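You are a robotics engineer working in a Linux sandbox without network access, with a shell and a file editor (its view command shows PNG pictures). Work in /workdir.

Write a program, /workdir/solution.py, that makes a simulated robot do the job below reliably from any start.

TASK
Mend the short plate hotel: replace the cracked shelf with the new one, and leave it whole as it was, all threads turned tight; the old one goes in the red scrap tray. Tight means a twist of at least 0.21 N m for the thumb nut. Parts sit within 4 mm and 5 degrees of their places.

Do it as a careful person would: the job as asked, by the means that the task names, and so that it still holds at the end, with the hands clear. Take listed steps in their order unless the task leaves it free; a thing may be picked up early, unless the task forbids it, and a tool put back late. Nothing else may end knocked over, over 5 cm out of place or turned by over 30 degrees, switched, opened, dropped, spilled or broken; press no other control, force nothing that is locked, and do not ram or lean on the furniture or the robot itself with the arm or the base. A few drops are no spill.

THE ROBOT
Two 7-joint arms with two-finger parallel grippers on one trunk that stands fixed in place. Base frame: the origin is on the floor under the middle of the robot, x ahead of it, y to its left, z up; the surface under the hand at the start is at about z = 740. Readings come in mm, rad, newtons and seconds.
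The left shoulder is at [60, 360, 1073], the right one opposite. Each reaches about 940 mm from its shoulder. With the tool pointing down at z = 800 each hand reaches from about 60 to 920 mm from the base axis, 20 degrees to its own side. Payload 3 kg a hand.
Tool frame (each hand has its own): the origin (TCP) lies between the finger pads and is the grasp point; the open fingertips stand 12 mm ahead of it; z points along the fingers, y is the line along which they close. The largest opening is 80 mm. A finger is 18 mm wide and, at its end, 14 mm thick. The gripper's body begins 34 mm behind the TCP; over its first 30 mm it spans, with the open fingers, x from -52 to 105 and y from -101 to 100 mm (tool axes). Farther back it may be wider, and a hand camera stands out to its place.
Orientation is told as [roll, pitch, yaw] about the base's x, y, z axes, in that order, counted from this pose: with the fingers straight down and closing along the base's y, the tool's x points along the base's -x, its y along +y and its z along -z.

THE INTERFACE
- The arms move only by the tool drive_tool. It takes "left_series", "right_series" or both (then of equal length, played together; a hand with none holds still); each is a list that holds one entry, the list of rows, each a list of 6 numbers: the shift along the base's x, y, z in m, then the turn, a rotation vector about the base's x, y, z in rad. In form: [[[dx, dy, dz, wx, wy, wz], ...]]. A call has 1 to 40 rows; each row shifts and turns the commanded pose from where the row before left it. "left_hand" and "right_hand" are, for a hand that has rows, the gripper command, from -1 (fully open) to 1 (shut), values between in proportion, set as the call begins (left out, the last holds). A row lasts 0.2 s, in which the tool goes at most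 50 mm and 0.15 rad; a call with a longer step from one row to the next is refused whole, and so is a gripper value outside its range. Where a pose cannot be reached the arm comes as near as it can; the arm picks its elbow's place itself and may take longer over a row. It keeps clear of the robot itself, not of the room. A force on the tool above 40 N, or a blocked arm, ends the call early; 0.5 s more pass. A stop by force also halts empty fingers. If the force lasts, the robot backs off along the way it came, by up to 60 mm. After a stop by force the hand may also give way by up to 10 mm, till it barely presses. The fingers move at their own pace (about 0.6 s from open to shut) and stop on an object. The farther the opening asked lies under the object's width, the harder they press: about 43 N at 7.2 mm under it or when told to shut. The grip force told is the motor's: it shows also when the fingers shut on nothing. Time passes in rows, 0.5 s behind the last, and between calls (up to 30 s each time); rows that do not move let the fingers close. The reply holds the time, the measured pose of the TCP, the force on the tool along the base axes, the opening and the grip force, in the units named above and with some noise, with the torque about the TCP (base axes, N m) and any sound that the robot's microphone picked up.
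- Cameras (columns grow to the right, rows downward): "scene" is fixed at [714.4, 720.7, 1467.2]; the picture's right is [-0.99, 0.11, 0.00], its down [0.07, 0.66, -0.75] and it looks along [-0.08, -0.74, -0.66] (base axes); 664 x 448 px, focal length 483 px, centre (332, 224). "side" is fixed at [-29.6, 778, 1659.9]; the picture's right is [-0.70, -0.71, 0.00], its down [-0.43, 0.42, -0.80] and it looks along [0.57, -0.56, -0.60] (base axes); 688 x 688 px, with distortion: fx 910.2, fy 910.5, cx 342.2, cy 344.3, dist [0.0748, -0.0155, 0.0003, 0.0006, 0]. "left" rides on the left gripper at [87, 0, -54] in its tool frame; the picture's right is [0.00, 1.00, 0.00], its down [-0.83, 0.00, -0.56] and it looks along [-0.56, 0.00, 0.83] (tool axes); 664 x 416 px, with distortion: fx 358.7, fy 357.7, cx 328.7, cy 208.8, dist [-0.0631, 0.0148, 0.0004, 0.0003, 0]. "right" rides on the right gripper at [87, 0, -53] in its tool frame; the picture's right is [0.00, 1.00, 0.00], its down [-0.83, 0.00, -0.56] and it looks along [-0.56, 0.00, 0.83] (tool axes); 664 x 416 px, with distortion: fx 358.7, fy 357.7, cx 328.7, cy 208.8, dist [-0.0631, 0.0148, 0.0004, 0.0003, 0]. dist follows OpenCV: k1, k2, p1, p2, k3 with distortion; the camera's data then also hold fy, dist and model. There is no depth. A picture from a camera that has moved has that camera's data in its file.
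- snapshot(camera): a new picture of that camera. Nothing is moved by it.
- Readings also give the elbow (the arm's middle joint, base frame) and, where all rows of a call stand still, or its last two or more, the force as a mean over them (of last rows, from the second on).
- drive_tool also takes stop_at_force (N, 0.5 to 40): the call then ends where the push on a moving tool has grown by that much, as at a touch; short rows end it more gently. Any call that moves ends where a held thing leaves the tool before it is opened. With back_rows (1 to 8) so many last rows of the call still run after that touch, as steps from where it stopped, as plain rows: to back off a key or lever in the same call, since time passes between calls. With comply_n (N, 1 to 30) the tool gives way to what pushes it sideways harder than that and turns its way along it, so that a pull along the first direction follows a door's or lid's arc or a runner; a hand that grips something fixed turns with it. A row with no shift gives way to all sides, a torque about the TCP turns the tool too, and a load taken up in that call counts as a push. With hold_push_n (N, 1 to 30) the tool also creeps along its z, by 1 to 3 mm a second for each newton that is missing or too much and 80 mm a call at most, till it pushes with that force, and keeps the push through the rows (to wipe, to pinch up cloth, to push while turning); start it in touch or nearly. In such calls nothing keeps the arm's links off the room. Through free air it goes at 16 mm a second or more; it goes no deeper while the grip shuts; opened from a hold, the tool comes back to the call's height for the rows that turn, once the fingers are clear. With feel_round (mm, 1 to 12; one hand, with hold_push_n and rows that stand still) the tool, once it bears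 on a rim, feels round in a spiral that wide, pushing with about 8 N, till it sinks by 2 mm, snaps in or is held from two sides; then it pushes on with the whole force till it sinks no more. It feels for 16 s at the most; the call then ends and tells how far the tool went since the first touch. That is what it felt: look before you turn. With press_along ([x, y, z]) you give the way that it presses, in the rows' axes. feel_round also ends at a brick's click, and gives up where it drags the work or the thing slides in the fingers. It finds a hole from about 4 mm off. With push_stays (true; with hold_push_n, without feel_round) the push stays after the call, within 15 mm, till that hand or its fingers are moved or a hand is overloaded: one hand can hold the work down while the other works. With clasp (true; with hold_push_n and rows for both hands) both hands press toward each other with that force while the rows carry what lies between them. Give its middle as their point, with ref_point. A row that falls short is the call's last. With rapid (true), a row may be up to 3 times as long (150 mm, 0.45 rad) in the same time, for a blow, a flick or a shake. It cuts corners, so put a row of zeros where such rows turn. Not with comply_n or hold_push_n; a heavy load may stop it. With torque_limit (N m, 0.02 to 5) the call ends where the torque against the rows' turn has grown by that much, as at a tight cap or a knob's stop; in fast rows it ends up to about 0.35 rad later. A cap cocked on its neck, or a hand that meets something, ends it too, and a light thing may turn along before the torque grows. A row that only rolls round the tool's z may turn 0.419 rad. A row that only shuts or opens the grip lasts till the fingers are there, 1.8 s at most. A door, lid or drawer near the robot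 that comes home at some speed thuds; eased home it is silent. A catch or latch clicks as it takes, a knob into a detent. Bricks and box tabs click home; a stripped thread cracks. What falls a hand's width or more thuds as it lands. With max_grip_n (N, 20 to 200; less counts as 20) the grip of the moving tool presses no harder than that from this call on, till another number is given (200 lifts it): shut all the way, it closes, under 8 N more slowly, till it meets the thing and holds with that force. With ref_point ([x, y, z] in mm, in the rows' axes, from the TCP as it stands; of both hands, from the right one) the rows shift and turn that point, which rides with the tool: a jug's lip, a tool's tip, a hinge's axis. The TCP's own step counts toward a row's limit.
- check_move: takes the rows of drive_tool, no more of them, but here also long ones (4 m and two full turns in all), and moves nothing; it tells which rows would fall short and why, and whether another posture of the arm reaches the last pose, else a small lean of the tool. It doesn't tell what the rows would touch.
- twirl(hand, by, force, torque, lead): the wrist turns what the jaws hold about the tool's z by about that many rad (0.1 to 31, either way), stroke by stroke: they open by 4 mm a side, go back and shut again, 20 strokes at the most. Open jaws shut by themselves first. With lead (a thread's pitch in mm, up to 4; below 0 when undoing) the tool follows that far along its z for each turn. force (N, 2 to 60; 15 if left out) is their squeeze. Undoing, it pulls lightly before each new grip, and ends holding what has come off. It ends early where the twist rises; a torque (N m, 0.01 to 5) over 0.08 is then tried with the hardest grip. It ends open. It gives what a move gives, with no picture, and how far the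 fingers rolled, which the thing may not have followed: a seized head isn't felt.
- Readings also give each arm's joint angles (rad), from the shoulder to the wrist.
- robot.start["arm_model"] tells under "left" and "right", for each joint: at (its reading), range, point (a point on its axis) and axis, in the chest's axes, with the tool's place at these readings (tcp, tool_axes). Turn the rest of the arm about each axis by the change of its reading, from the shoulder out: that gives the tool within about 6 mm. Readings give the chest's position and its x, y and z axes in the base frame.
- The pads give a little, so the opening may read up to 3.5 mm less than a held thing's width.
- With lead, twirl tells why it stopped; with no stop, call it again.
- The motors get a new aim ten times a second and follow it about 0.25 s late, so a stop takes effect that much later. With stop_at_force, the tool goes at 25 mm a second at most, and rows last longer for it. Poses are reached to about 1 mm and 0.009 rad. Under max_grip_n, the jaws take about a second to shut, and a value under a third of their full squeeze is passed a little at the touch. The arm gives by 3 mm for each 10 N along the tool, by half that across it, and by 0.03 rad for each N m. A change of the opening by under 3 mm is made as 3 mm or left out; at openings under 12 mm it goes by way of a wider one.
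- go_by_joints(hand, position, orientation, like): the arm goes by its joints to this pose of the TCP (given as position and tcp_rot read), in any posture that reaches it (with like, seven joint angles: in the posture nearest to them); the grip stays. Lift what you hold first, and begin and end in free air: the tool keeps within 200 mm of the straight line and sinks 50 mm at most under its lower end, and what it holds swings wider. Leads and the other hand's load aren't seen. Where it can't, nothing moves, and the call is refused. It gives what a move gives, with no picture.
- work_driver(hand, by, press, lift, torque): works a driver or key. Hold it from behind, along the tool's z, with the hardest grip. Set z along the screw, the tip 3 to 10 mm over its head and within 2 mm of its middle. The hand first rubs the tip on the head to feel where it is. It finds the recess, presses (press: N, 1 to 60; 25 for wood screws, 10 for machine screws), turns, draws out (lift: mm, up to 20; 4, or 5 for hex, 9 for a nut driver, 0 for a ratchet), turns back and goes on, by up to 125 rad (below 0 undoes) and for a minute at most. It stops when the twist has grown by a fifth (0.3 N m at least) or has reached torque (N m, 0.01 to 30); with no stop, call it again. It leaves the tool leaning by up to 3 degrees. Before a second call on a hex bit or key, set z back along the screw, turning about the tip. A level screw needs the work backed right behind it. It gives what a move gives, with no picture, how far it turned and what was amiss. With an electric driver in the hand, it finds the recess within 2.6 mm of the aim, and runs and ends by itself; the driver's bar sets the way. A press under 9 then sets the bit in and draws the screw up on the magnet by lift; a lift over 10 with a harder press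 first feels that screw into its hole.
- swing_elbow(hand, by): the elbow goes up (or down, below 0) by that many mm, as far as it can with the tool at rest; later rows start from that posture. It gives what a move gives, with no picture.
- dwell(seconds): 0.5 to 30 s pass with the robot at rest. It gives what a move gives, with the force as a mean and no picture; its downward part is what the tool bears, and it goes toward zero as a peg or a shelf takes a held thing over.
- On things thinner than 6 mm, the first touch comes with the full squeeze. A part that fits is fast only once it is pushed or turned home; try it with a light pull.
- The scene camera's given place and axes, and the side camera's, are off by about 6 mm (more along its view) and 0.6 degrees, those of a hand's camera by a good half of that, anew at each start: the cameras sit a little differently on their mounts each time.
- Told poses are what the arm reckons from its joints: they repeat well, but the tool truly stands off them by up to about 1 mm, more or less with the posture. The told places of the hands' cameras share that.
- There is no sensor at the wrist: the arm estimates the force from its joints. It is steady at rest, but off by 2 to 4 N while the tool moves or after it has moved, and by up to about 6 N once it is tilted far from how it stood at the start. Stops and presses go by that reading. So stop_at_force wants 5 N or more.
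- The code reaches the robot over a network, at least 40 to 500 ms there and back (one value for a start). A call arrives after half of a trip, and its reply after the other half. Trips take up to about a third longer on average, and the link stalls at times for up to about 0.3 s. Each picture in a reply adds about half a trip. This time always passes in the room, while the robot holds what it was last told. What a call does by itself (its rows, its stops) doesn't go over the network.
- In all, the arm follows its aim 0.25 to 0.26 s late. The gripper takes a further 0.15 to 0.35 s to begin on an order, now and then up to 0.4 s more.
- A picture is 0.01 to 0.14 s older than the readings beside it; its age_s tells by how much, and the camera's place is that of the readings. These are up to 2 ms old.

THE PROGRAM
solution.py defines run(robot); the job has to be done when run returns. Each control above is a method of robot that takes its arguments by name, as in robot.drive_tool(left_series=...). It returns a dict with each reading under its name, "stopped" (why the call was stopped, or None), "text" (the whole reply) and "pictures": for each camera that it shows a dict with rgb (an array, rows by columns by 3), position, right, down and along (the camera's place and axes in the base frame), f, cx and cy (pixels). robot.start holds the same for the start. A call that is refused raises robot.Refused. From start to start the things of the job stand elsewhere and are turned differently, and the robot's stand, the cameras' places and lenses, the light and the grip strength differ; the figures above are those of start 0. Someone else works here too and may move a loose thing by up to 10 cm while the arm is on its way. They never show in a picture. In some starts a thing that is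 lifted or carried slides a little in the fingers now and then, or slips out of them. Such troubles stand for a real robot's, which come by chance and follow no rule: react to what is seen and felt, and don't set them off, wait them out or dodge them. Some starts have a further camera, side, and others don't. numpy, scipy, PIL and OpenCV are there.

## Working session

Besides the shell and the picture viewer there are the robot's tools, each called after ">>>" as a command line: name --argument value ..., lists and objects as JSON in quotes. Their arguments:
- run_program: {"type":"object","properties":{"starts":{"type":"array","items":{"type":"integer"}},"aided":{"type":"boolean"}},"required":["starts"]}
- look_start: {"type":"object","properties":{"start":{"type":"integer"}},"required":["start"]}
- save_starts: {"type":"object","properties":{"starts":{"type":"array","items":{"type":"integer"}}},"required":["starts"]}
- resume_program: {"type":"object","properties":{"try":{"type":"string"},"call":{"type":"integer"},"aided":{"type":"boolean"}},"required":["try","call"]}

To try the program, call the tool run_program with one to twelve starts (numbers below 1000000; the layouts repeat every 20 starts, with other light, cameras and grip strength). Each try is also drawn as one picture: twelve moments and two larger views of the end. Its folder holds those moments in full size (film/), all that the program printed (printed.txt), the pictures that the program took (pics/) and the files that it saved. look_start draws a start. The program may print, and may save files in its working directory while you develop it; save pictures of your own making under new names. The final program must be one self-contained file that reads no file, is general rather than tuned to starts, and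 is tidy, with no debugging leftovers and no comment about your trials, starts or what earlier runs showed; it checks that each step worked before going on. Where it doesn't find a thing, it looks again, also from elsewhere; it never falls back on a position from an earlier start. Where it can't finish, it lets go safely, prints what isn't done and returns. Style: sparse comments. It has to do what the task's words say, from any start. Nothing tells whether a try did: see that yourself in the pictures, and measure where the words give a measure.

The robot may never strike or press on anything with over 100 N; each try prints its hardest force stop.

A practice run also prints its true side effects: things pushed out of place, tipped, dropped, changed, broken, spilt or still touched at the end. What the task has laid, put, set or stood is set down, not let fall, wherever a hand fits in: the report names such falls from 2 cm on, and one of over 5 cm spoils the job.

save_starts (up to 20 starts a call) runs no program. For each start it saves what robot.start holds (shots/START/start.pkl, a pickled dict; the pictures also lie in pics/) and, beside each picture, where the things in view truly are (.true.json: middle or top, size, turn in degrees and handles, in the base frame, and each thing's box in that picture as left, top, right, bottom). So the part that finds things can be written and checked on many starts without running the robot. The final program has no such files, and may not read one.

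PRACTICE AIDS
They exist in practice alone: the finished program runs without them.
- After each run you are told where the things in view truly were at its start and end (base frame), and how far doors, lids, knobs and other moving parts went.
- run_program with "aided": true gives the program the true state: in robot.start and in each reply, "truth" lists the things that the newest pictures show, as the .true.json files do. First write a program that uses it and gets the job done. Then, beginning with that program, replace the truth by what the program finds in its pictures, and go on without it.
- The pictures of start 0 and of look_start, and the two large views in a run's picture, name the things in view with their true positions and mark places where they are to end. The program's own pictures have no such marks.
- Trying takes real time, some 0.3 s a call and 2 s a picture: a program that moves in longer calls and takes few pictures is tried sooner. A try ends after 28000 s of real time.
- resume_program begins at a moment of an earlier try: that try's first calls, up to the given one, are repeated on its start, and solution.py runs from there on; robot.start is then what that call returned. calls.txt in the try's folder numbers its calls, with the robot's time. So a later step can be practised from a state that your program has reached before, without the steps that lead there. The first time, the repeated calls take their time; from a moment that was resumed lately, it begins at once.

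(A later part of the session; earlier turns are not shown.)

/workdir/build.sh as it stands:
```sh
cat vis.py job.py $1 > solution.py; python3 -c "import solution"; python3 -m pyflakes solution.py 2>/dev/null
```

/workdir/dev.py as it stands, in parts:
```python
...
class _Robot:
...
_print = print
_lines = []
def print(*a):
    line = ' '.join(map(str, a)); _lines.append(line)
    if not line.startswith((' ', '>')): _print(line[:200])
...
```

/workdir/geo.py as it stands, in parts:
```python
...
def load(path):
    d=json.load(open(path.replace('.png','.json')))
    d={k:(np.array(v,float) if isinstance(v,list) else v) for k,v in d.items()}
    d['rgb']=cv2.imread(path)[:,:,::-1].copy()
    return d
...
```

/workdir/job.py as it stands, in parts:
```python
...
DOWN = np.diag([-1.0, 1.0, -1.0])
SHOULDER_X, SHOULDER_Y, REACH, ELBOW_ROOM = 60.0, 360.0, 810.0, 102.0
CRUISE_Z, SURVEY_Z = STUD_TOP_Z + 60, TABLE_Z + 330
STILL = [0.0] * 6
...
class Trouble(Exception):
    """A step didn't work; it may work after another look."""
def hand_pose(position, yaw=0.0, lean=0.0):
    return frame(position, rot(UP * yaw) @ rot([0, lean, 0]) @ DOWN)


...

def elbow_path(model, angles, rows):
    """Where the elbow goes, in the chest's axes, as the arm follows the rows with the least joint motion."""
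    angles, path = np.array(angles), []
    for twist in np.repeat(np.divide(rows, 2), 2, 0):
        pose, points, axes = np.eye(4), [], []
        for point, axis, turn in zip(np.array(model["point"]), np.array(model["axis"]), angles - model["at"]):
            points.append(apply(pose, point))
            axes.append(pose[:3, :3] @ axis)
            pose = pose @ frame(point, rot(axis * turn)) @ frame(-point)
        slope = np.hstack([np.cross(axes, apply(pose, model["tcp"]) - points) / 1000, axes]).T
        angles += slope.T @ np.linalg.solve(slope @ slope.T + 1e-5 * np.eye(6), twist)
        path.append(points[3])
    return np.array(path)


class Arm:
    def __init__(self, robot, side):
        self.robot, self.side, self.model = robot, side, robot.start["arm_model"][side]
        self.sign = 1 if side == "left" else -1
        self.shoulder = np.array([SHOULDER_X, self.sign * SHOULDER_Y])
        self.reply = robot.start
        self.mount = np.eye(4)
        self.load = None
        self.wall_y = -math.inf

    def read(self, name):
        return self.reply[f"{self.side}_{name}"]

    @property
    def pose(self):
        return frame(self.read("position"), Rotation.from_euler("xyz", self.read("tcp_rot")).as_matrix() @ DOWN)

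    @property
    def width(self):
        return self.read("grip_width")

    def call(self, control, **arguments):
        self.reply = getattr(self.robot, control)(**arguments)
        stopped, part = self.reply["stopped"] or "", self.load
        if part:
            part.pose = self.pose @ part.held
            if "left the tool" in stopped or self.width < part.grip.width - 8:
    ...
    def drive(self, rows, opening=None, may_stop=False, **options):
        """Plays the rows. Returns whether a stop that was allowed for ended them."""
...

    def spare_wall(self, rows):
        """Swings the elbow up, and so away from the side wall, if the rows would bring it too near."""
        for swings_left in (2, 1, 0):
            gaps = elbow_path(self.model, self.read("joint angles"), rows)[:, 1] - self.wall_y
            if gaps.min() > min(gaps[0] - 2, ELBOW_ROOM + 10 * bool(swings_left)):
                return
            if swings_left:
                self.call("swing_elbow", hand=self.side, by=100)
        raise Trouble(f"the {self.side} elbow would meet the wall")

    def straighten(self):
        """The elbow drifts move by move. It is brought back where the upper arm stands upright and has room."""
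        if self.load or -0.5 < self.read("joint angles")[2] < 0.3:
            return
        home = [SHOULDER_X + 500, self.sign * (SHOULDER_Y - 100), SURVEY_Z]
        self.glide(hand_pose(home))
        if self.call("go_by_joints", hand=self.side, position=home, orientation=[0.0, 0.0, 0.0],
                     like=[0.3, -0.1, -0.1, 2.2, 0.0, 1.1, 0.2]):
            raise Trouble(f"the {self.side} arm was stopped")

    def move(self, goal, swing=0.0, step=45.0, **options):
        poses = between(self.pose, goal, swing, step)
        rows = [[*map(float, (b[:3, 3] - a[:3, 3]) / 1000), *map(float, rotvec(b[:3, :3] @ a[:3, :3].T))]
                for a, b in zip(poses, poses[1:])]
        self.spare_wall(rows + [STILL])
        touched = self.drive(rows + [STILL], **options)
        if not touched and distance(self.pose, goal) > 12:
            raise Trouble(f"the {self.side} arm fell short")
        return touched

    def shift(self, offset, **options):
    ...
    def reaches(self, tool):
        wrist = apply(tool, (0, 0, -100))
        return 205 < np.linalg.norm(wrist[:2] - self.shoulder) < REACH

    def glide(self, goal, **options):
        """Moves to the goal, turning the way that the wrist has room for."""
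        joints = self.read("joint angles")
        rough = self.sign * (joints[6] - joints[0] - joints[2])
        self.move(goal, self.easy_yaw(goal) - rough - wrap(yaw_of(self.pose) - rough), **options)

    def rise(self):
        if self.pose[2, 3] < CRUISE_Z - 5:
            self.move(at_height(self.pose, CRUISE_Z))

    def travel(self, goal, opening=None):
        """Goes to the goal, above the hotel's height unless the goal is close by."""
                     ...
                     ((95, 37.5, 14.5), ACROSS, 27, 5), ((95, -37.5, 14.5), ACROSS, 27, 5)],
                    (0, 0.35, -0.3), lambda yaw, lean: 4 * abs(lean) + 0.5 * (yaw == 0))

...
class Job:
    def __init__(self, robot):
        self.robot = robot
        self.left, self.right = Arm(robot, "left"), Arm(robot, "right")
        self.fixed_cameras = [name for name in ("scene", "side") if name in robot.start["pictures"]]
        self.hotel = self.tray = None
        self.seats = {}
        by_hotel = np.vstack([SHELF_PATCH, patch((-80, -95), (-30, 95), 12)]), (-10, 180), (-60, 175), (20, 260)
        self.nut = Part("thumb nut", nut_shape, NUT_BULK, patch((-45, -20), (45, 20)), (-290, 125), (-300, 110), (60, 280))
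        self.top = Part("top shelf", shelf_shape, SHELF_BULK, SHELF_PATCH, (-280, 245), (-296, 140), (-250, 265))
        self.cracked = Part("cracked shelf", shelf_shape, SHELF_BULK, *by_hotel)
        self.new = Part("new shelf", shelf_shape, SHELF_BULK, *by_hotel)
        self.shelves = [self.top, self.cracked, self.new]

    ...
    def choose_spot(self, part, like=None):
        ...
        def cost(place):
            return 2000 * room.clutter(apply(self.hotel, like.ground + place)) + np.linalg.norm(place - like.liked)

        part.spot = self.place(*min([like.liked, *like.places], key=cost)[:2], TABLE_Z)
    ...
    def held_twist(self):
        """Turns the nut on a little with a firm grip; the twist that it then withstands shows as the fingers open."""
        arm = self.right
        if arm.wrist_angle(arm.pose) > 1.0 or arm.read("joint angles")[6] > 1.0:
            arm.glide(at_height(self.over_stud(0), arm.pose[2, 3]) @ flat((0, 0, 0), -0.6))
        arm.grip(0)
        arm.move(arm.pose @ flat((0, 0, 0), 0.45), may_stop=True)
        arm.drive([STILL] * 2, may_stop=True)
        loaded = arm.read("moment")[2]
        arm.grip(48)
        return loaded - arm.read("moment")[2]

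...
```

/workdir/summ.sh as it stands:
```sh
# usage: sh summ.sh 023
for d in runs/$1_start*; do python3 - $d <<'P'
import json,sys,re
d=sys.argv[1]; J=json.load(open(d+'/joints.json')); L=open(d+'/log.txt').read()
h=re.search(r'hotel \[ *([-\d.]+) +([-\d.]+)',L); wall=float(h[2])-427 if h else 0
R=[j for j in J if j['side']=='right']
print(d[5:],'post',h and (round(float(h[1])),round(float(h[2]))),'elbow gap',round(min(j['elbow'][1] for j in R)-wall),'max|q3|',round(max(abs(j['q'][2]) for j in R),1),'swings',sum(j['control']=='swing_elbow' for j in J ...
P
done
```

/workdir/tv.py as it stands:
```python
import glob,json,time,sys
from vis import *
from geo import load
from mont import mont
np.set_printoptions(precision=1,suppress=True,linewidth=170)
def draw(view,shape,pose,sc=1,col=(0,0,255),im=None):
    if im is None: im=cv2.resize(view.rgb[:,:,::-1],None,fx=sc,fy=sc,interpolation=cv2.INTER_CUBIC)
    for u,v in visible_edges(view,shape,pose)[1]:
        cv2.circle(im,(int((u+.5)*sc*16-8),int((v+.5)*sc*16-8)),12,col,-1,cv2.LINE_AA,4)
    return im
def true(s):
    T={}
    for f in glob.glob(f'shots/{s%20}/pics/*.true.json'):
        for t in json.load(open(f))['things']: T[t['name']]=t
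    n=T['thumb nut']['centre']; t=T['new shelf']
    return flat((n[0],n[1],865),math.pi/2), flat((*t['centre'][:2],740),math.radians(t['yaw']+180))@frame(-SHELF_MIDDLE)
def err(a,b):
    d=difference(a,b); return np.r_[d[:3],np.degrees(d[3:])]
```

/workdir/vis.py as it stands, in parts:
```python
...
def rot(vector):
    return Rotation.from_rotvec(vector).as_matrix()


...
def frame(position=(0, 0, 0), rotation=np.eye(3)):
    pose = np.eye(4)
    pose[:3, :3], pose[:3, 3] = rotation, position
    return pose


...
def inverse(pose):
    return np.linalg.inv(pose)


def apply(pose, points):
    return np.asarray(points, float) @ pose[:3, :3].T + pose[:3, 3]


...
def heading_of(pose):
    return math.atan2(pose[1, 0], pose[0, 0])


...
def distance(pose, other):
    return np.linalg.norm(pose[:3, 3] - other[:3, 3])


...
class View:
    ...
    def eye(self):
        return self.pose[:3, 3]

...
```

```bash
cd /workdir; sh summ.sh 024; cat > jq.py <<'E'
import json,sys,numpy as np
np.set_printoptions(precision=2,suppress=True,linewidth=200)
J=[j for j in json.load(open(f'runs/{sys.argv[1]}/joints.json')) if j['side']=='right']
last=None
for j in J:
    q=np.array(j['q'])
    if float(sys.argv[2])<j['t']<float(sys.argv[3]) and (last is None or np.abs(q-last).max()>0.08 or j['control']!='drive_tool'):
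        last=q; print(int(j['t']),j['control'][:5],np.array(j['pose'])[:3,3].round(),q,np.array(j['elbow']).round())
E
python3 jq.py 024_start24 215 290; python3 jq.py 024_start16 395 480; grep -n "best_grip\|route\|Trying\|find_near" runs/024_start16/log.txt | cut -c1-200 | head -14
```

```text
024_start16 post (575, -105) elbow gap 129 max|q3| 2.2 swings 32 joints 4 leant 0 twist [] grips [('r', '-1.57', '0'), ('r', '-1.57', '-0.3')]
024_start24 post (575, -104) elbow gap 142 max|q3| 0.9 swings 26 joints 2 leant 0 twist [] grips [('r', '0.79', '0')]
024_start29 post (575, -105) elbow gap 130 max|q3| 2.2 swings 0 joints 4 leant 0 twist ['0.31'] grips [('r', '-1.57', '0'), ('l', '3.14', '0'), ('l', '3.14', '0')]
024_start4 post (574, -104) elbow gap 126 max|q3| 2.2 swings 0 joints 6 leant 0 twist ['0.35'] grips [('r', '-1.57', '0'), ('r', '-1.57', '0'), ('l', '-1.57', '0'), ('l', '-1.57', '0'), ('r', '-1.57', '0')]
024_start8 post (574, -204) elbow gap 172 max|q3| 1.1 swings 0 joints 2 leant 0 twist ['0.35'] grips [('r', '-1.57', '0'), ('l', '1.57', '0')]
024_start9 post (574, -104) elbow gap 126 max|q3| 2.2 swings 0 joints 4 leant 0 twist ['0.40'] grips [('r', '-1.57', '0'), ('l', '3.14', '0')]
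217 twirl [ 575. -104.  927.] [-0.35  0.4   0.84  2.1  -0.41  0.81 -3.64] [ 243. -362. 1343.]
229 drive [ 575. -104.  944.] [ 0.18  0.25  0.29  2.11 -0.1   0.8   0.52] [ 208. -309. 1360.]
231 drive [ 454. -106.  944.] [ 0.22 -0.04  0.35  2.48  0.02  0.7   0.55] [ 118. -318. 1392.]
234 drive [ 455. -104.  777.] [ 0.33  0.41  0.2   2.46 -0.29  0.28  0.78] [ 245. -280. 1330.]
237 drive [ 454. -318.  777.] [-0.15  0.3   0.18  2.69 -0.33  0.16  0.34] [ 232. -371. 1351.]
242 drive [ 454. -317.  974.] [-0.24 -0.33  0.36  2.68  0.16  0.78 -0.02] [  38. -325. 1397.]
244 drive [ 560. -260. 1070.] [-0.24 -0.12  0.42  2.2   0.06  1.06  0.15] [ 104. -336. 1396.]
246 go_by [ 560. -260. 1070.] [ 0.23 -0.11 -0.03  2.2  -0.    1.05  0.2 ] [ 107. -352. 1396.]
248 drive [ 460. -363.  975.] [ 0.13 -0.09 -0.14  2.39 -0.01  1.22  0.01] [ 115. -364. 1395.]
250 drive [ 454. -273.  975.] [ 0.27 -0.29 -0.06  2.66 -0.03  0.77  0.24] [  50. -368. 1399.]
252 drive [ 414. -174. 1070.] [ 0.38 -0.17  0.02  2.23  0.18  1.53  0.35] [  86. -348. 1398.]
258 drive [ 453. -283.  975.] [ 0.46 -0.31 -0.27  2.67 -0.13  0.78 -2.07] [  51. -389. 1398.]
260 drive [ 453. -284.  802.] [ 0.45  0.22 -0.21  2.71  0.22  0.22 -2.33] [ 200. -312. 1364.]
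264 drive [ 452. -283.  756.] [ 0.37  0.38 -0.1   2.66  0.35  0.12 -2.43] [ 243. -297. 1336.]
275 drive [ 450. -362.  776.] [ 0.83  0.4  -0.63  2.64  1.    0.3  -0.31] [ 221. -257. 1338.]
279 swing [ 450. -362.  776.] [ 0.68  0.36 -0.51  2.66  0.87  0.25 -0.23] [ 224. -279. 1343.]
280 swing [ 450. -362.  776.] [ 0.43  0.32 -0.3   2.69  0.64  0.18 -0.06] [ 228. -310. 1349.]
281 swing [ 450. -362.  776.] [ 0.43  0.32 -0.3   2.68  0.64  0.18 -0.06] [ 228. -310. 1349.]
283 swing [ 450. -362.  776.] [ 0.43  0.32 -0.3   2.68  0.64  0.18 -0.06] [ 228. -310. 1349.]
284 swing [ 450. -362.  776.] [ 0.43  0.32 -0.3   2.68  0.64  0.18 -0.06] [ 228. -310. 1349.]
285 swing [ 450. -362.  776.] [ 0.43  0.32 -0.3   2.68  0.64  0.18 -0.06] [ 228. -310. 1349.]
286 swing [ 450. -362.  776.] [ 0.43  0.32 -0.3   2.68  0.64  0.18 -0.06] [ 228. -310. 1349.]
287 swing [ 450. -362.  776.] [ 0.43  0.32 -0.3   2.68  0.64  0.18 -0.06] [ 228. -310. 1349.]
288 swing [ 450. -362.  776.] [ 0.43  0.32 -0.3   2.68  0.64  0.18 -0.06] [ 228. -310. 1349.]
289 swing [ 450. -362.  776.] [ 0.43  0.32 -0.3   2.68  0.64  0.18 -0.06] [ 228. -310. 1349.]
428 drive [ 415. -173. 1070.] [ 0.07 -0.17  0.31  2.22  0.22  1.54  0.31] [  81. -333. 1398.]
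430 drive [ 560. -260. 1071.] [-0.03 -0.12  0.22  2.2   0.03  1.05  0.17] [ 104. -343. 1396.]
432 go_by [ 560. -260. 1071.] [ 0.25 -0.11 -0.05  2.2  -0.01  1.05  0.2 ] [ 106. -353. 1396.]
435 drive [434.  90. 974.] [ 0.58  0.14  0.3   2.26 -0.31  0.48  0.6 ] [ 149. -272. 1375.]
436 drive [436.  89. 815.] [ 0.78  0.5   0.04  2.22 -0.62  0.17  0.88] [ 216. -201. 1312.]
441 drive [435.  88. 770.] [ 0.88  0.61 -0.08  2.18 -0.68  0.08  0.97] [ 223. -172. 1285.]
448 drive [436.  88. 825.] [ 0.78  0.47  0.04  2.23 -0.61  0.19  0.87] [ 210. -205. 1318.]
450 drive [379. -96. 826.] [ 1.15  0.19 -0.56  2.7  -1.04  0.08  1.65] [ 152. -260. 1370.]
458 drive [379. -95. 787.] [ 1.38  0.42 -0.77  2.66 -1.02 -0.12  1.72] [ 151. -191. 1338.]
463 drive [380. -96. 832.] [ 1.28  0.18 -0.68  2.72 -0.96  0.07  1.57] [ 143. -261. 1373.]
464 swing [380. -96. 832.] [ 1.28  0.18 -0.68  2.72 -0.96  0.07  1.57] [ 143. -261. 1373.]
465 swing [380. -96. 832.] [ 1.28  0.18 -0.68  2.72 -0.96  0.07  1.57] [ 143. -261. 1373.]
466 swing [380. -96. 832.] [ 1.28  0.18 -0.68  2.72 -0.96  0.07  1.57] [ 143. -261. 1373.]
467 swing [380. -96. 832.] [ 1.28  0.18 -0.68  2.72 -0.96  0.07  1.57] [ 143. -261. 1373.]
468 swing [380. -96. 832.] [ 1.28  0.18 -0.68  2.72 -0.96  0.07  1.57] [ 143. -261. 1373.]
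469 swing [380. -96. 832.] [ 1.28  0.18 -0.68  2.72 -0.96  0.07  1.57] [ 143. -261. 1373.]
470 swing [380. -96. 832.] [ 1.28  0.18 -0.68  2.72 -0.96  0.07  1.57] [ 143. -261. 1373.]
471 swing [380. -96. 832.] [ 1.28  0.18 -0.68  2.72 -0.96  0.07  1.57] [ 143. -261. 1373.]
472 swing [380. -96. 832.] [ 1.28  0.18 -0.68  2.72 -0.96  0.07  1.57] [ 143. -261. 1373.]
473 swing [380. -96. 832.] [ 1.28  0.18 -0.68  2.72 -0.96  0.07  1.57] [ 143. -261. 1373.]
474 swing [380. -96. 832.] [ 1.28  0.18 -0.68  2.72 -0.96  0.07  1.57] [ 143. -261. 1373.]
475 swing [380. -96. 832.] [ 1.28  0.18 -0.68  2.72 -0.96  0.07  1.57] [ 143. -261. 1373.]
476 swing [380. -96. 832.] [ 1.28  0.18 -0.68  2.72 -0.96  0.07  1.57] [ 143. -261. 1373.]
477 swing [380. -96. 832.] [ 1.28  0.18 -0.68  2.72 -0.96  0.07  1.57] [ 143. -261. 1373.]
478 swing [380. -96. 832.] [ 1.28  0.18 -0.68  2.72 -0.96  0.07  1.57] [ 143. -261. 1373.]
479 swing [380. -96. 832.] [ 1.28  0.18 -0.68  2.72 -0.96  0.07  1.57] [ 143. -261. 1373.]
44:  = route -1,-0,186,90 -1,120,186,90 -1,120,20,90 -1,120,20,90 -245,120,20,90 -245,120,20,90 -290,125,20,90
82:  = route -1,0,186,90 -1,120,186,90 -1,120,55,90 -1,120,55,90 -235,120,55,90 -235,120,55,90 -280,245,55,90
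120:  = route -0,-0,186,90 -0,150,186,90 -0,150,55,90 -0,150,55,90 -3,150,55,90 -3,150,55,90 -3,217,55,90
143:  = best_grip right [ 0.  0. 30.] yaw -1.57 lean 0 open 58
154:  = route -3,218,55,90 -73,120,55,90 -73,120,55,90 -73,120,55,90 -236,120,55,90 -236,120,55,90 -281,-22,55,90
180:  = find_near False lie 0 None
184:  = find_near True lie 0 [434.9  89.5 740. ] h120.5 t0.0
190:  = best_grip right [ 0.  0. 30.] yaw -1.57 lean -0.3 open 58
204:  = route 192,140,55,120 9,196,55,90 9,196,55,90
225:Trying to fit the new shelf: the right elbow would meet the wall.
233:Trying to fit the new shelf: the right elbow would meet the wall.
241:Trying to fit the new shelf: the right elbow would meet the wall.
249:Trying to fit the new shelf: the right elbow would meet the wall.
257:Trying to fit the new shelf: the right elbow would meet the wall.
```

```bash
cd /workdir; python3 - <<'E'
s=open('job.py').read()
def rep(a,b):
    global s
    assert s.count(a)==1,a
    s=s.replace(a,b)
rep(s[s.index("def elbow_path("):s.index("class Arm:")],'''def linkage(model, angles):
    """How the tool moves with each joint, and where the elbow is in the chest's axes."""
    pose, points, axes = np.eye(4), [], []
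    for point, axis, turn in zip(np.array(model["point"]), np.array(model["axis"]), angles - model["at"]):
        points.append(apply(pose, point))
        axes.append(pose[:3, :3] @ axis)
        pose = pose @ frame(point, rot(axis * turn)) @ frame(-point)
    return np.hstack([np.cross(axes, apply(pose, model["tcp"]) - points) / 1000, axes]).T, points[3]


''')
rep(s[s.index("    def spare_wall("):s.index("    def straighten(")],'''    def rows_clear_of_wall(self, rows):
        """How many of the rows the arm can follow, with the least joint motion, before its elbow nears the wall."""
        angles = self.angles
        limit = min(self.wall_y + ELBOW_ROOM, linkage(self.model, angles)[1][1] - 2)
        for count, row in enumerate(rows):
            for _ in range(2):
                slope = linkage(self.model, angles)[0]
                angles += slope.T @ np.linalg.solve(slope @ slope.T + 1e-5 * np.eye(6), row) / 2
            if linkage(self.model, angles)[1][1] < limit:
                return count
        return len(rows)

    def go_by_joints(self, position, orientation, like):
        if self.call("go_by_joints", hand=self.side, position=position, orientation=orientation, like=like):
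            raise Trouble(f"the {self.side} arm was stopped")

    def tuck_elbow(self):
        """With the tool in place, turns the first joint a little toward zero, where the elbow stays by the shoulder."""
        angles = self.angles
        for _ in range(8):
            free = np.linalg.svd(linkage(self.model, angles)[0])[2][-1]
            angles -= 0.05 * free * np.sign(free[0] * angles[0])
        self.go_by_joints(self.read("position"), self.read("tcp_rot"), angles.tolist())

''')
rep('''        if self.load or -0.5 < self.read("joint angles")[2] < 0.3:
            return
        home = [SHOULDER_X + 500, self.sign * (SHOULDER_Y - 100), SURVEY_Z]
        self.glide(hand_pose(home))
        if self.call("go_by_joints", hand=self.side, position=home, orientation=[0.0, 0.0, 0.0],
                     like=[0.3, -0.1, -0.1, 2.2, 0.0, 1.1, 0.2]):
            raise Trouble(f"the {self.side} arm was stopped")
''','''        if not self.load and abs(self.angles[2] - self.angles[0]) > 0.6:
            home = [SHOULDER_X + 500, self.sign * (SHOULDER_Y - 100), SURVEY_Z]
            self.glide(hand_pose(home))
            self.go_by_joints(home, [0.0, 0.0, 0.0], [0.2, -0.1, 0.0, 2.2, 0.0, 1.1, 0.2])
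''')
rep('''        self.spare_wall(rows + [STILL])
        touched = self.drive(rows + [STILL], **options)
        if not touched and distance(self.pose, goal) > 12:
            raise Trouble(f"the {self.side} arm fell short")
        return touched
''','''        for _ in range(12):
            count = self.rows_clear_of_wall(rows)
            if count == 0 or count < len(rows) and abs(self.angles[0]) > 0.3:
                self.tuck_elbow()
            elif self.drive(rows[:count] + [STILL], **options):
                return True
            elif count < len(rows):
                rows = rows[count:]
            elif distance(self.pose, goal) < 12:
                return False
            else:
                break
        raise Trouble(f"the {self.side} arm fell short")
''')
rep('''    @property
    def width(self):''','''    @property
    def angles(self):
        return np.array(self.read("joint angles"))

    @property
    def width(self):''')
rep('''        joints = self.read("joint angles")
        rough = self.sign * (joints[6] - joints[0] - joints[2])''','''        rough = self.sign * (self.angles[6] - self.angles[0] - self.angles[2])''')
rep('''arm.read("joint angles")[6] > 1.0''','''arm.angles[6] > 1.0''')
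rep("810.0, 102.0","810.0, 112.0")
open('job.py','w').write(s)
E
cat > exp3.py <<'E'

def run(robot):
    np.set_printoptions(precision=2, suppress=True, linewidth=200)
    arm = Arm(robot, "right"); arm.wall_y = -525
    arm.rise()
    arm.travel(hand_pose((330,-385,790)))
    arm.travel(hand_pose((280,-105,790),-1.57))
    arm.travel(hand_pose((260,-20,790),0.5))
    arm.move(hand_pose((300,-400,790),0))
    arm.travel(hand_pose((575,-380,850),1.57))
    arm.rise()
    print_all()
E
cat > dev0.py <<'E'
def print_all():
    _print('\n'.join(l[:150] for l in _lines))
E
cat vis.py job.py dev.py dev0.py exp3.py > solution.py; grep -n " 46[2-5]\.[0-9] s" runs/024_start16/calls.txt
```

```text
150:150 463.1 s drive_tool
151:151 463.3 s snapshot
152:152 464.5 s swing_elbow
153:153 465.5 s swing_elbow
```

>>> resume_program --try "024_start16" --call 150

```text
start 16: the program crashed; ended at 477 s after 7 calls; force stops 0; side effects: pressed on wallx- with the arm or base; picture: runs/025_start16/film.png
truly, at the start (base frame, mm): shelf middle [575.0, -21.0, 777.0], turned -90.0 degrees; shelf middle [575.0, -21.0, 812.0], turned -90.0 degrees; new shelf middle [393.0, 162.0, 757.0], turned -60.0 degrees; shelf middle [575.0, -21.0, 882.0], turned -90.0 degrees; thumb nut middle [575.0, -105.0, 910.0], turned -90.0 degrees; cracked shelf middle [575.0, -21.0, 847.0], turned -90.0 degrees; scrap top [595.0, -310.0, 744.0], turned -90.0 degrees; red scrap tray middle [595.0, -310.0, 755.0], turned -90.0 degrees
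truly, at the end (base frame, mm): shelf middle [575.0, -21.0, 776.0], turned -90.0 degrees; shelf middle [575.0, -21.0, 811.0], turned -90.0 degrees; new shelf middle [380.0, -12.0, 757.0], turned -90.0 degrees; shelf middle [330.0, -300.0, 757.0], turned -90.0 degrees; thumb nut middle [447.0, -394.0, 749.0], turned 92.0 degrees; cracked shelf middle [597.0, -302.0, 761.0], turned -90.0 degrees; scrap top [595.0, -310.0, 744.0], turned -90.0 degrees; green well insert middle [540.0, 492.0, 753.0], turned -90.0 degrees; blue well insert middle [540.0, 420.0, 753.0], turned -90.0 degrees; yellow well insert middle [540.0, 565.0, 753.0], turned -90.0 degrees; red scrap tray middle [595.0, -310.0, 755.0], turned -90.0 degrees; blue well insert middle [615.0, 492.0, 753.0], turned -90.0 degrees; green well insert middle [615.0, 420.0, 753.0], turned -90.0 degrees; yellow well insert middle [615.0, 565.0, 753.0], turned -90.0 degrees; deep lid middle [725.0, 495.0, 764.0], turned -88.0 degrees
Traceback (most recent call last):
  File "solution.py", line 1479, in run
    arm.travel(hand_pose((330,-385,790)))
    ~~~~~~~~~~^^^^^^^^^^^^^^^^^^^^^^^^^^^
  File "solution.py", line 707, in travel
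    self.move(goal, opening=opening)
    ~~~~~~~~~^^^^^^^^^^^^^^^^^^^^^^^
  File "solution.py", line 658, in move
    elif self.drive(rows[:count] + [STILL], **options):
         ~~~~~~~~~~^^^^^^^^^^^^^^^^^^^^^^^^^^^^^^^^^^^
  File "solution.py", line 616, in drive
    raise Trouble(f"the {self.side} arm was stopped")
<run_path>.Trouble: the right arm was stopped
```

```bash
cd /workdir; cat > dev0.py <<'E'
def logged(f):
    def run(robot):
        try: f(_Robot(robot))
        except Exception:
            import traceback; _lines.append(traceback.format_exc()[-400:])
        finally:
            import json; json.dump(_J, open('joints.json', 'w')); open('log.txt', 'w').write('\n'.join(_lines) + '\n')
    return run
E
sed -i 's/^def run(robot):/@logged\ndef run(robot):/; /print_all/d' exp3.py; cat vis.py job.py dev.py dev0.py exp3.py > solution.py
```

```text
(no output)
```

>>> resume_program --try "024_start16" --call 150

```text
start 16: the program ran to its end; ended at 477 s after 7 calls; force stops 0; side effects: none; picture: runs/026_start16/film.png
truly, at the start (base frame, mm): shelf middle [575.0, -21.0, 777.0], turned -90.0 degrees; shelf middle [575.0, -21.0, 812.0], turned -90.0 degrees; new shelf middle [393.0, 162.0, 757.0], turned -60.0 degrees; shelf middle [575.0, -21.0, 882.0], turned -90.0 degrees; thumb nut middle [575.0, -105.0, 910.0], turned -90.0 degrees; cracked shelf middle [575.0, -21.0, 847.0], turned -90.0 degrees; scrap top [595.0, -310.0, 744.0], turned -90.0 degrees; red scrap tray middle [595.0, -310.0, 755.0], turned -90.0 degrees
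truly, at the end (base frame, mm): shelf middle [575.0, -21.0, 776.0], turned -90.0 degrees; shelf middle [575.0, -21.0, 811.0], turned -90.0 degrees; new shelf middle [380.0, -12.0, 757.0], turned -90.0 degrees; shelf middle [330.0, -300.0, 757.0], turned -90.0 degrees; thumb nut middle [447.0, -394.0, 749.0], turned 92.0 degrees; cracked shelf middle [597.0, -302.0, 761.0], turned -90.0 degrees; scrap top [595.0, -310.0, 744.0], turned -90.0 degrees; blue well insert middle [540.0, 420.0, 753.0], turned -90.0 degrees; green well insert middle [540.0, 492.0, 753.0], turned -90.0 degrees; yellow well insert middle [540.0, 565.0, 753.0], turned -90.0 degrees; red scrap tray middle [595.0, -310.0, 755.0], turned -90.0 degrees; green well insert middle [615.0, 420.0, 753.0], turned -90.0 degrees; blue well insert middle [615.0, 492.0, 753.0], turned -90.0 degrees; yellow well insert middle [615.0, 565.0, 753.0], turned -90.0 degrees; deep lid middle [725.0, 495.0, 764.0], turned -88.0 degrees
```

```bash
cd /workdir; cut -c1-130,300-520 runs/026_start16/log.txt | head -20; python3 jq.py 026_start16 0 1000; grep leant runs/026_start16/log.txt
```

```text
    r 464 go_by [379.3 -96.7 832.5] y0.01 F[0.0, -0.4, -0.1] M0.05 w58.0 q1.0,-0.4,1.66 e-274 ition=[379.5, -96.4, 832.0] ation=[-9] 
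    r 466 drive [379.  -96.7 974.3] y0.01 F[-0.9, -0.2, 0.3] M0.03 w58.0 q1.0,-0.3,1.18 e-404  
    r 468 go_by [378.6 -96.8 974.6] y0.01 F[-0.6, -2.3, 0.2] M-0.06 w58.0 q0.8,-0.1,1.07 e-384 ition=[379.0, -96.7, 974.3] ation=[ 
    r 470 drive [ 560.6 -260.3 1070.2] y0.00 F[-0.7, -1.6, 0.3] M0.01 w58.0 q0.7,-0.5,0.24 e-369  
    r 471 go_by [ 560.4 -260.5 1070.2] y0.00 F[-0.6, -0.7, -0.2] M0.04 w58.0 q0.2,-0.0,0.19 e-351 ition=[560.0, -260.0, 1070.0] at
    r 474 drive [ 329.4 -384.6  973.6] y-0.01 F[-0.3, -1.4, 0.5] M-0.21 w58.0 q0.1,-0.3,0.08 e-401  
    r 477 drive [ 328.1 -391.3  969.2] y-0.01 F[-0.9, -2.5, -0.9] M0.08 w58.0 q0.2,-0.4,0.15 e-422  ['the right forearm leant on s
solution.py", line 707, in travel
    self.move(goal, opening=opening)
    ~~~~~~~~~^^^^^^^^^^^^^^^^^^^^^^^
  File "solution.py", line 658, in move
    elif self.drive(rows[:count] + [STILL], **options):
         ~~~~~~~~~~^^^^^^^^^^^^^^^^^^^^^^^^^^^^^^^^^^^
  File "solution.py", line 616, in drive
    raise Trouble(f"the {self.side} arm was stopped")
<run_path>.Trouble: the right arm was stopped

464 go_by [379. -97. 832.] [ 1.03  0.15 -0.44  2.7  -1.08  0.12  1.66] [ 153. -274. 1374.]
466 drive [379. -97. 974.] [ 1.03 -0.35 -0.34  2.76 -0.6   0.56  1.18] [  66. -404. 1397.]
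467 go_by [379. -97. 975.] [ 0.79 -0.34 -0.08  2.77 -0.45  0.52  1.07] [  46. -384. 1398.]
469 drive [ 561. -260. 1070.] [ 0.72 -0.12 -0.51  2.2  -0.07  1.05  0.24] [ 111. -369. 1395.]
471 go_by [ 560. -260. 1070.] [ 0.2  -0.11 -0.    2.2   0.    1.05  0.19] [ 107. -351. 1396.]
473 drive [ 329. -385.  974.] [ 0.11 -0.82 -0.26  3.03 -0.23  0.93  0.08] [-114. -401. 1346.]
476 drive [ 328. -391.  969.] [ 0.18 -0.83 -0.36  3.03 -0.34  0.94  0.15] [-112. -422. 1344.]
    r 477 drive [ 328.1 -391.3  969.2] y-0.01 F[-0.9, -2.5, -0.9] M0.08 w58.0 q0.2,-0.4,0.15 e-422  ['the right forearm leant on something, up to 124 N', 'hardest press of base, trunk or arm so far: 100 N', 'stopped in row 1 : the arm was blocked (forearm on something outside);']
```

```bash
cd /workdir; python3 - <<'E'
s=open('job.py').read()
def rep(a,b):
    global s
    assert s.count(a)==1,a
    s=s.replace(a,b)
rep(s[s.index("    def rows_clear_of_wall("):s.index("    def go_by_joints(")],'''    def wall_gap(self, angles):
        """The elbow's room to the side wall. Folded to its limit, the arm swings it about."""
        folded = angles[3] > self.model["range"][3][1] - 0.04
        return linkage(self.model, angles)[1][1] - self.wall_y - ELBOW_ROOM - 60 * folded

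    def rows_clear_of_wall(self, rows):
        """How many of the rows the arm can follow, with the least joint motion, before its elbow nears the wall."""
        angles = self.angles
        least = min(self.wall_gap(angles) - 2, 0)
        for count, row in enumerate(rows):
            for _ in range(2):
                slope = linkage(self.model, angles)[0]
                angles += slope.T @ np.linalg.solve(slope @ slope.T + 1e-5 * np.eye(6), row) / 2
            if self.wall_gap(angles) < least:
                return count
        return len(rows)

''')
rep('''        wrist = apply(tool, (0, 0, -100))
        return 205 < np.linalg.norm(wrist[:2] - self.shoulder) < REACH''','''        palm, wrist = np.linalg.norm(apply(tool, [(0, 0, -100), (0, 0, -207)])[:, :2] - self.shoulder, axis=1)
        return palm < FARTHEST and wrist > NEAREST''')
rep("SHOULDER_X, SHOULDER_Y, REACH, ELBOW_ROOM = 60.0, 360.0, 810.0, 112.0","SHOULDER_X, SHOULDER_Y, NEAREST, FARTHEST, ELBOW_ROOM = 60.0, 360.0, 290.0, 810.0, 114.0")
rep("(0, 0.35, -0.3), lambda","(0, 0.35, -0.3, 0.6), lambda")
rep("(-290, 125), (-300, 110), (60, 280))","(-295, 112), (-300, 110), (60, 280))")
rep('''            return 2000 * room.clutter(apply(self.hotel, like.ground + place)) + np.linalg.norm(place - like.liked)
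''','''            cramped = np.linalg.norm(apply(self.hotel, place)[:2] - self.right.shoulder) < NEAREST + 28
            clutter = room.clutter(apply(self.hotel, like.ground + place))
            return 2000 * (clutter + cramped) + np.linalg.norm(place - like.liked)
''')
open('job.py','w').write(s)
E
sh build.sh dev.py; python3 - <<'E'
from tv import *
for s in range(20):
    h,n=true(s); print(s,h[:2,3],(inverse(h)@n)[:2,3],round(math.degrees(heading_of(n))),end=' | ')
E
```

```text
0 [ 675. -105.] [432.7 -45.4] -80 | 1 [ 775. -105.] [385.3 -36.7] -175 | 2 [ 625. -105.] [408.2   0.3] -98 | 3 [ 575. -205.] [441.7  59.6] -80 | 4 [ 575. -105.] [323.6 160. ] 36 | 5 [ 575. -105.] [435.9 -48. ] -108 | 6 [ 575. -105.] [276.9 227.9] -2 | 7 [ 575. -155.] [311.  83.] 0 | 8 [ 575. -205.] [ 394.5 -117.2] 168 | 9 [ 575. -105.] [238.5   3. ] 79 | 10 [ 675. -105.] [285.1  50. ] -171 | 11 [ 575. -105.] [289.5 208.1] 25 | 12 [ 625. -155.] [ 302.8 -104.4] 173 | 13 [ 675. -105.] [328.8 -36.3] 24 | 14 [ 675. -105.] [375.5  17.2] -32 | 15 [ 675. -105.] [427.5 -64.1] -155 | 16 [ 575. -105.] [194.3 140. ] 120 | 17 [ 575. -105.] [ 226.1 -123.1] 88 | 18 [ 625. -105.] [401.3  47.6] -137 | 19 [ 625. -155.] [318.6  68.9] 3 | 
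```

>>> run_program --starts '[24,16,4,9,2,7]' --aided true

```text
start 24: the program ran to its end; ended at 298 s after 73 calls; force stops 0; side effects: none; picture: runs/027_start24/film.png
truly, at the start (base frame, mm): shelf middle [575.0, -21.0, 777.0], turned -90.0 degrees; shelf middle [575.0, -21.0, 812.0], turned -90.0 degrees; new shelf middle [483.0, 268.0, 757.0], turned -144.0 degrees; shelf middle [575.0, -21.0, 882.0], turned -90.0 degrees; thumb nut middle [575.0, -105.0, 910.0], turned -90.0 degrees; cracked shelf middle [575.0, -21.0, 847.0], turned -90.0 degrees; scrap top [595.0, -310.0, 744.0], turned -90.0 degrees; red scrap tray middle [595.0, -310.0, 755.0], turned -90.0 degrees; blue well insert middle [540.0, 420.0, 753.0], turned -90.0 degrees; green well insert middle [615.0, 420.0, 753.0], turned -90.0 degrees
truly, at the end (base frame, mm): shelf middle [575.0, -21.0, 777.0], turned -90.0 degrees; shelf middle [575.0, -21.0, 811.0], turned -90.0 degrees; new shelf middle [483.0, 268.0, 757.0], turned -144.0 degrees; shelf middle [575.0, -21.0, 881.0], turned -90.0 degrees; thumb nut middle [463.0, -225.0, 749.0], turned 80.0 degrees; cracked shelf middle [575.0, -21.0, 846.0], turned -90.0 degrees; scrap top [595.0, -310.0, 744.0], turned -90.0 degrees; blue well insert middle [540.0, 420.0, 753.0], turned -90.0 degrees; green well insert middle [540.0, 492.0, 753.0], turned -90.0 degrees; yellow well insert middle [540.0, 565.0, 753.0], turned -90.0 degrees; green well insert middle [615.0, 420.0, 753.0], turned -90.0 degrees; blue well insert middle [615.0, 492.0, 753.0], turned -90.0 degrees; yellow well insert middle [615.0, 565.0, 753.0], turned -90.0 degrees; red scrap tray middle [595.0, -310.0, 755.0], turned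 -90.0 degrees; deep lid middle [725.0, 495.0, 764.0], turned -88.0 degrees
Trying to take the thumb nut off: the thumb nut slipped out of the fingers.
Trying to take the thumb nut off: no hand can get at the thumb nut.
Trying to take the thumb nut off: no hand can get at the thumb nut.
Trying to take the thumb nut off: no hand can get at the thumb nut.
Trying to take the thumb nut off: no hand can get at the thumb nut.
Trying to take the thumb nut off: no hand can get at the thumb nut.
Trying to take the thumb nut off: no hand can get at the thumb nut.
Trying to take the thumb nut off: no hand can get at the thumb nut.
Not done: take the thumb nut off; put the top shelf aside; put the cracked shelf in the scrap tray; fit the new shelf; put the top shelf back; screw the thumb nut on tight; see that the cracked shelf

start 16: the program ran to its end; ended at 788 s after 257 calls; force stops 0; side effects: none; picture: runs/027_start16/film.png
truly, at the start (base frame, mm): shelf middle [575.0, -21.0, 777.0], turned -90.0 degrees; shelf middle [575.0, -21.0, 812.0], turned -90.0 degrees; new shelf middle [393.0, 162.0, 757.0], turned -60.0 degrees; shelf middle [575.0, -21.0, 882.0], turned -90.0 degrees; thumb nut middle [575.0, -105.0, 910.0], turned -90.0 degrees; cracked shelf middle [575.0, -21.0, 847.0], turned -90.0 degrees; scrap top [595.0, -310.0, 744.0], turned -90.0 degrees; red scrap tray middle [595.0, -310.0, 755.0], turned -90.0 degrees
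truly, at the end (base frame, mm): shelf middle [575.0, -21.0, 777.0], turned -90.0 degrees; shelf middle [575.0, -21.0, 812.0], turned -90.0 degrees; new shelf middle [575.0, -21.0, 847.0], turned -90.0 degrees; shelf middle [575.0, -21.0, 882.0], turned -90.0 degrees; thumb nut middle [575.0, -105.0, 910.0], turned 129.0 degrees; cracked shelf middle [595.0, -301.0, 761.0], turned -90.0 degrees; scrap top [595.0, -310.0, 744.0], turned -90.0 degrees; green well insert middle [540.0, 492.0, 753.0], turned -90.0 degrees; blue well insert middle [540.0, 420.0, 753.0], turned -90.0 degrees; red scrap tray middle [595.0, -310.0, 755.0], turned -90.0 degrees; yellow well insert middle [540.0, 565.0, 753.0], turned -90.0 degrees; blue well insert middle [615.0, 492.0, 753.0], turned -90.0 degrees; green well insert middle [615.0, 420.0, 753.0], turned -90.0 degrees; yellow well insert middle [615.0, 565.0, 753.0], turned -90.0 degrees; deep lid middle [725.0, 495.0, 764.0], turned -88.0 degrees
Trying to fit the new shelf: the new shelf slipped out of the fingers.
The thumb nut withstands 0.32 N m.
The hotel is mended and the cracked shelf is in the scrap tray.

start 4: the program ran to its end; ended at 778 s after 268 calls; force stops 0; side effects: none; picture: runs/027_start4/film.png
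truly, at the start (base frame, mm): shelf middle [575.0, -21.0, 777.0], turned -90.0 degrees; shelf middle [575.0, -21.0, 812.0], turned -90.0 degrees; new shelf middle [483.0, 268.0, 757.0], turned -144.0 degrees; shelf middle [575.0, -21.0, 882.0], turned -90.0 degrees; thumb nut middle [575.0, -105.0, 910.0], turned -90.0 degrees; cracked shelf middle [575.0, -21.0, 847.0], turned -90.0 degrees; scrap top [595.0, -310.0, 744.0], turned -90.0 degrees; red scrap tray middle [595.0, -310.0, 755.0], turned -90.0 degrees; blue well insert middle [540.0, 420.0, 753.0], turned -90.0 degrees; green well insert middle [615.0, 420.0, 753.0], turned -90.0 degrees
truly, at the end (base frame, mm): shelf middle [575.0, -21.0, 777.0], turned -90.0 degrees; shelf middle [575.0, -21.0, 812.0], turned -90.0 degrees; new shelf middle [575.0, -21.0, 847.0], turned -90.0 degrees; shelf middle [575.0, -21.0, 882.0], turned -90.0 degrees; thumb nut middle [575.0, -105.0, 910.0], turned 90.0 degrees; cracked shelf middle [597.0, -302.0, 761.0], turned -90.0 degrees; scrap top [595.0, -310.0, 744.0], turned -90.0 degrees; red scrap tray middle [595.0, -310.0, 755.0], turned -90.0 degrees; blue well insert middle [540.0, 420.0, 753.0], turned -90.0 degrees; green well insert middle [540.0, 492.0, 753.0], turned -90.0 degrees; yellow well insert middle [540.0, 565.0, 753.0], turned -90.0 degrees; green well insert middle [615.0, 420.0, 753.0], turned -90.0 degrees; blue well insert middle [615.0, 492.0, 753.0], turned -90.0 degrees; yellow well insert middle [615.0, 565.0, 753.0], turned -90.0 degrees; deep lid middle [725.0, 495.0, 764.0], turned -88.0 degrees
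Trying to put the cracked shelf in the scrap tray: the cracked shelf is not where it was.
Trying to put the cracked shelf in the scrap tray: the cracked shelf slipped out of the fingers.
The thumb nut withstands 0.49 N m.
The hotel is mended and the cracked shelf is in the scrap tray.

start 9: the program ran to its end; ended at 756 s after 240 calls; force stops 0; side effects: none; picture: runs/027_start9/film.png
truly, at the start (base frame, mm): shelf middle [575.0, -21.0, 777.0], turned -90.0 degrees; shelf middle [575.0, -21.0, 812.0], turned -90.0 degrees; new shelf middle [588.0, 216.0, 757.0], turned -101.0 degrees; shelf middle [575.0, -21.0, 882.0], turned -90.0 degrees; thumb nut middle [575.0, -105.0, 910.0], turned -90.0 degrees; cracked shelf middle [575.0, -21.0, 847.0], turned -90.0 degrees; scrap top [595.0, -310.0, 744.0], turned -90.0 degrees; red scrap tray middle [595.0, -310.0, 755.0], turned -90.0 degrees; leaflet middle [815.0, -132.0, 873.0], turned -96.0 degrees
truly, at the end (base frame, mm): shelf middle [575.0, -21.0, 777.0], turned -90.0 degrees; shelf middle [575.0, -21.0, 812.0], turned -90.0 degrees; new shelf middle [575.0, -21.0, 847.0], turned -90.0 degrees; shelf middle [575.0, -21.0, 882.0], turned -90.0 degrees; thumb nut middle [575.0, -105.0, 910.0], turned 123.0 degrees; cracked shelf middle [597.0, -302.0, 761.0], turned -90.0 degrees; scrap top [595.0, -310.0, 744.0], turned -90.0 degrees; red scrap tray middle [595.0, -310.0, 755.0], turned -90.0 degrees; blue well insert middle [540.0, 420.0, 753.0], turned -90.0 degrees; green well insert middle [615.0, 420.0, 753.0], turned -90.0 degrees; leaflet middle [815.0, -132.0, 873.0], turned -96.0 degrees
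The thumb nut withstands 0.40 N m.
The hotel is mended and the cracked shelf is in the scrap tray.

start 2: the program ran to its end; ended at 693 s after 235 calls; force stops 0; side effects: none; picture: runs/027_start2/film.png
truly, at the start (base frame, mm): shelf middle [625.0, -21.0, 777.0], turned -90.0 degrees; shelf middle [625.0, -21.0, 812.0], turned -90.0 degrees; new shelf middle [613.0, 220.0, 757.0], turned 82.0 degrees; shelf middle [625.0, -21.0, 882.0], turned -90.0 degrees; thumb nut middle [625.0, -105.0, 910.0], turned -90.0 degrees; cracked shelf middle [625.0, -21.0, 847.0], turned -90.0 degrees; scrap top [645.0, -310.0, 744.0], turned -90.0 degrees; red scrap tray middle [645.0, -310.0, 755.0], turned -90.0 degrees
truly, at the end (base frame, mm): shelf middle [625.0, -21.0, 777.0], turned -90.0 degrees; shelf middle [625.0, -21.0, 812.0], turned -90.0 degrees; new shelf middle [625.0, -21.0, 847.0], turned -90.0 degrees; shelf middle [625.0, -21.0, 882.0], turned -90.0 degrees; thumb nut middle [625.0, -105.0, 910.0], turned 123.0 degrees; cracked shelf middle [647.0, -302.0, 761.0], turned -90.0 degrees; scrap top [645.0, -310.0, 744.0], turned -90.0 degrees; blue well insert middle [590.0, 420.0, 753.0], turned -90.0 degrees; red scrap tray middle [645.0, -310.0, 755.0], turned -90.0 degrees; green well insert middle [665.0, 420.0, 753.0], turned -90.0 degrees; deep lid middle [775.0, 495.0, 764.0], turned -88.0 degrees
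The thumb nut withstands 0.58 N m.
The hotel is mended and the cracked shelf is in the scrap tray.

start 7: the program ran to its end; ended at 776 s after 264 calls; force stops 0; side effects: none; picture: runs/027_start7/film.png
truly, at the start (base frame, mm): shelf middle [575.0, -71.0, 777.0], turned -90.0 degrees; shelf middle [575.0, -71.0, 812.0], turned -90.0 degrees; new shelf middle [576.0, 156.0, 757.0], turned 180.0 degrees; shelf middle [575.0, -71.0, 882.0], turned -90.0 degrees; thumb nut middle [575.0, -155.0, 910.0], turned -90.0 degrees; cracked shelf middle [575.0, -71.0, 847.0], turned -90.0 degrees; scrap top [595.0, -360.0, 744.0], turned -90.0 degrees; red scrap tray middle [595.0, -360.0, 755.0], turned -90.0 degrees
truly, at the end (base frame, mm): shelf middle [575.0, -71.0, 777.0], turned -90.0 degrees; shelf middle [575.0, -71.0, 812.0], turned -90.0 degrees; new shelf middle [575.0, -71.0, 847.0], turned -90.0 degrees; shelf middle [575.0, -71.0, 882.0], turned -90.0 degrees; thumb nut middle [575.0, -155.0, 910.0], turned 124.0 degrees; cracked shelf middle [598.0, -354.0, 761.0], turned -89.0 degrees; scrap top [595.0, -360.0, 744.0], turned -90.0 degrees; red scrap tray middle [595.0, -360.0, 755.0], turned -90.0 degrees; blue well insert middle [540.0, 370.0, 753.0], turned -90.0 degrees; green well insert middle [540.0, 442.0, 753.0], turned -90.0 degrees; yellow well insert middle [540.0, 515.0, 753.0], turned -90.0 degrees; green well insert middle [615.0, 370.0, 753.0], turned -90.0 degrees; blue well insert middle [615.0, 442.0, 753.0], turned -90.0 degrees; yellow well insert middle [615.0, 515.0, 753.0], turned -90.0 degrees; deep lid middle [725.0, 445.0, 764.0], turned -88.0 degrees
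Trying to put the top shelf back: the top shelf is not where it was.
The thumb nut withstands 0.31 N m.
The hotel is mended and the cracked shelf is in the scrap tray.
```

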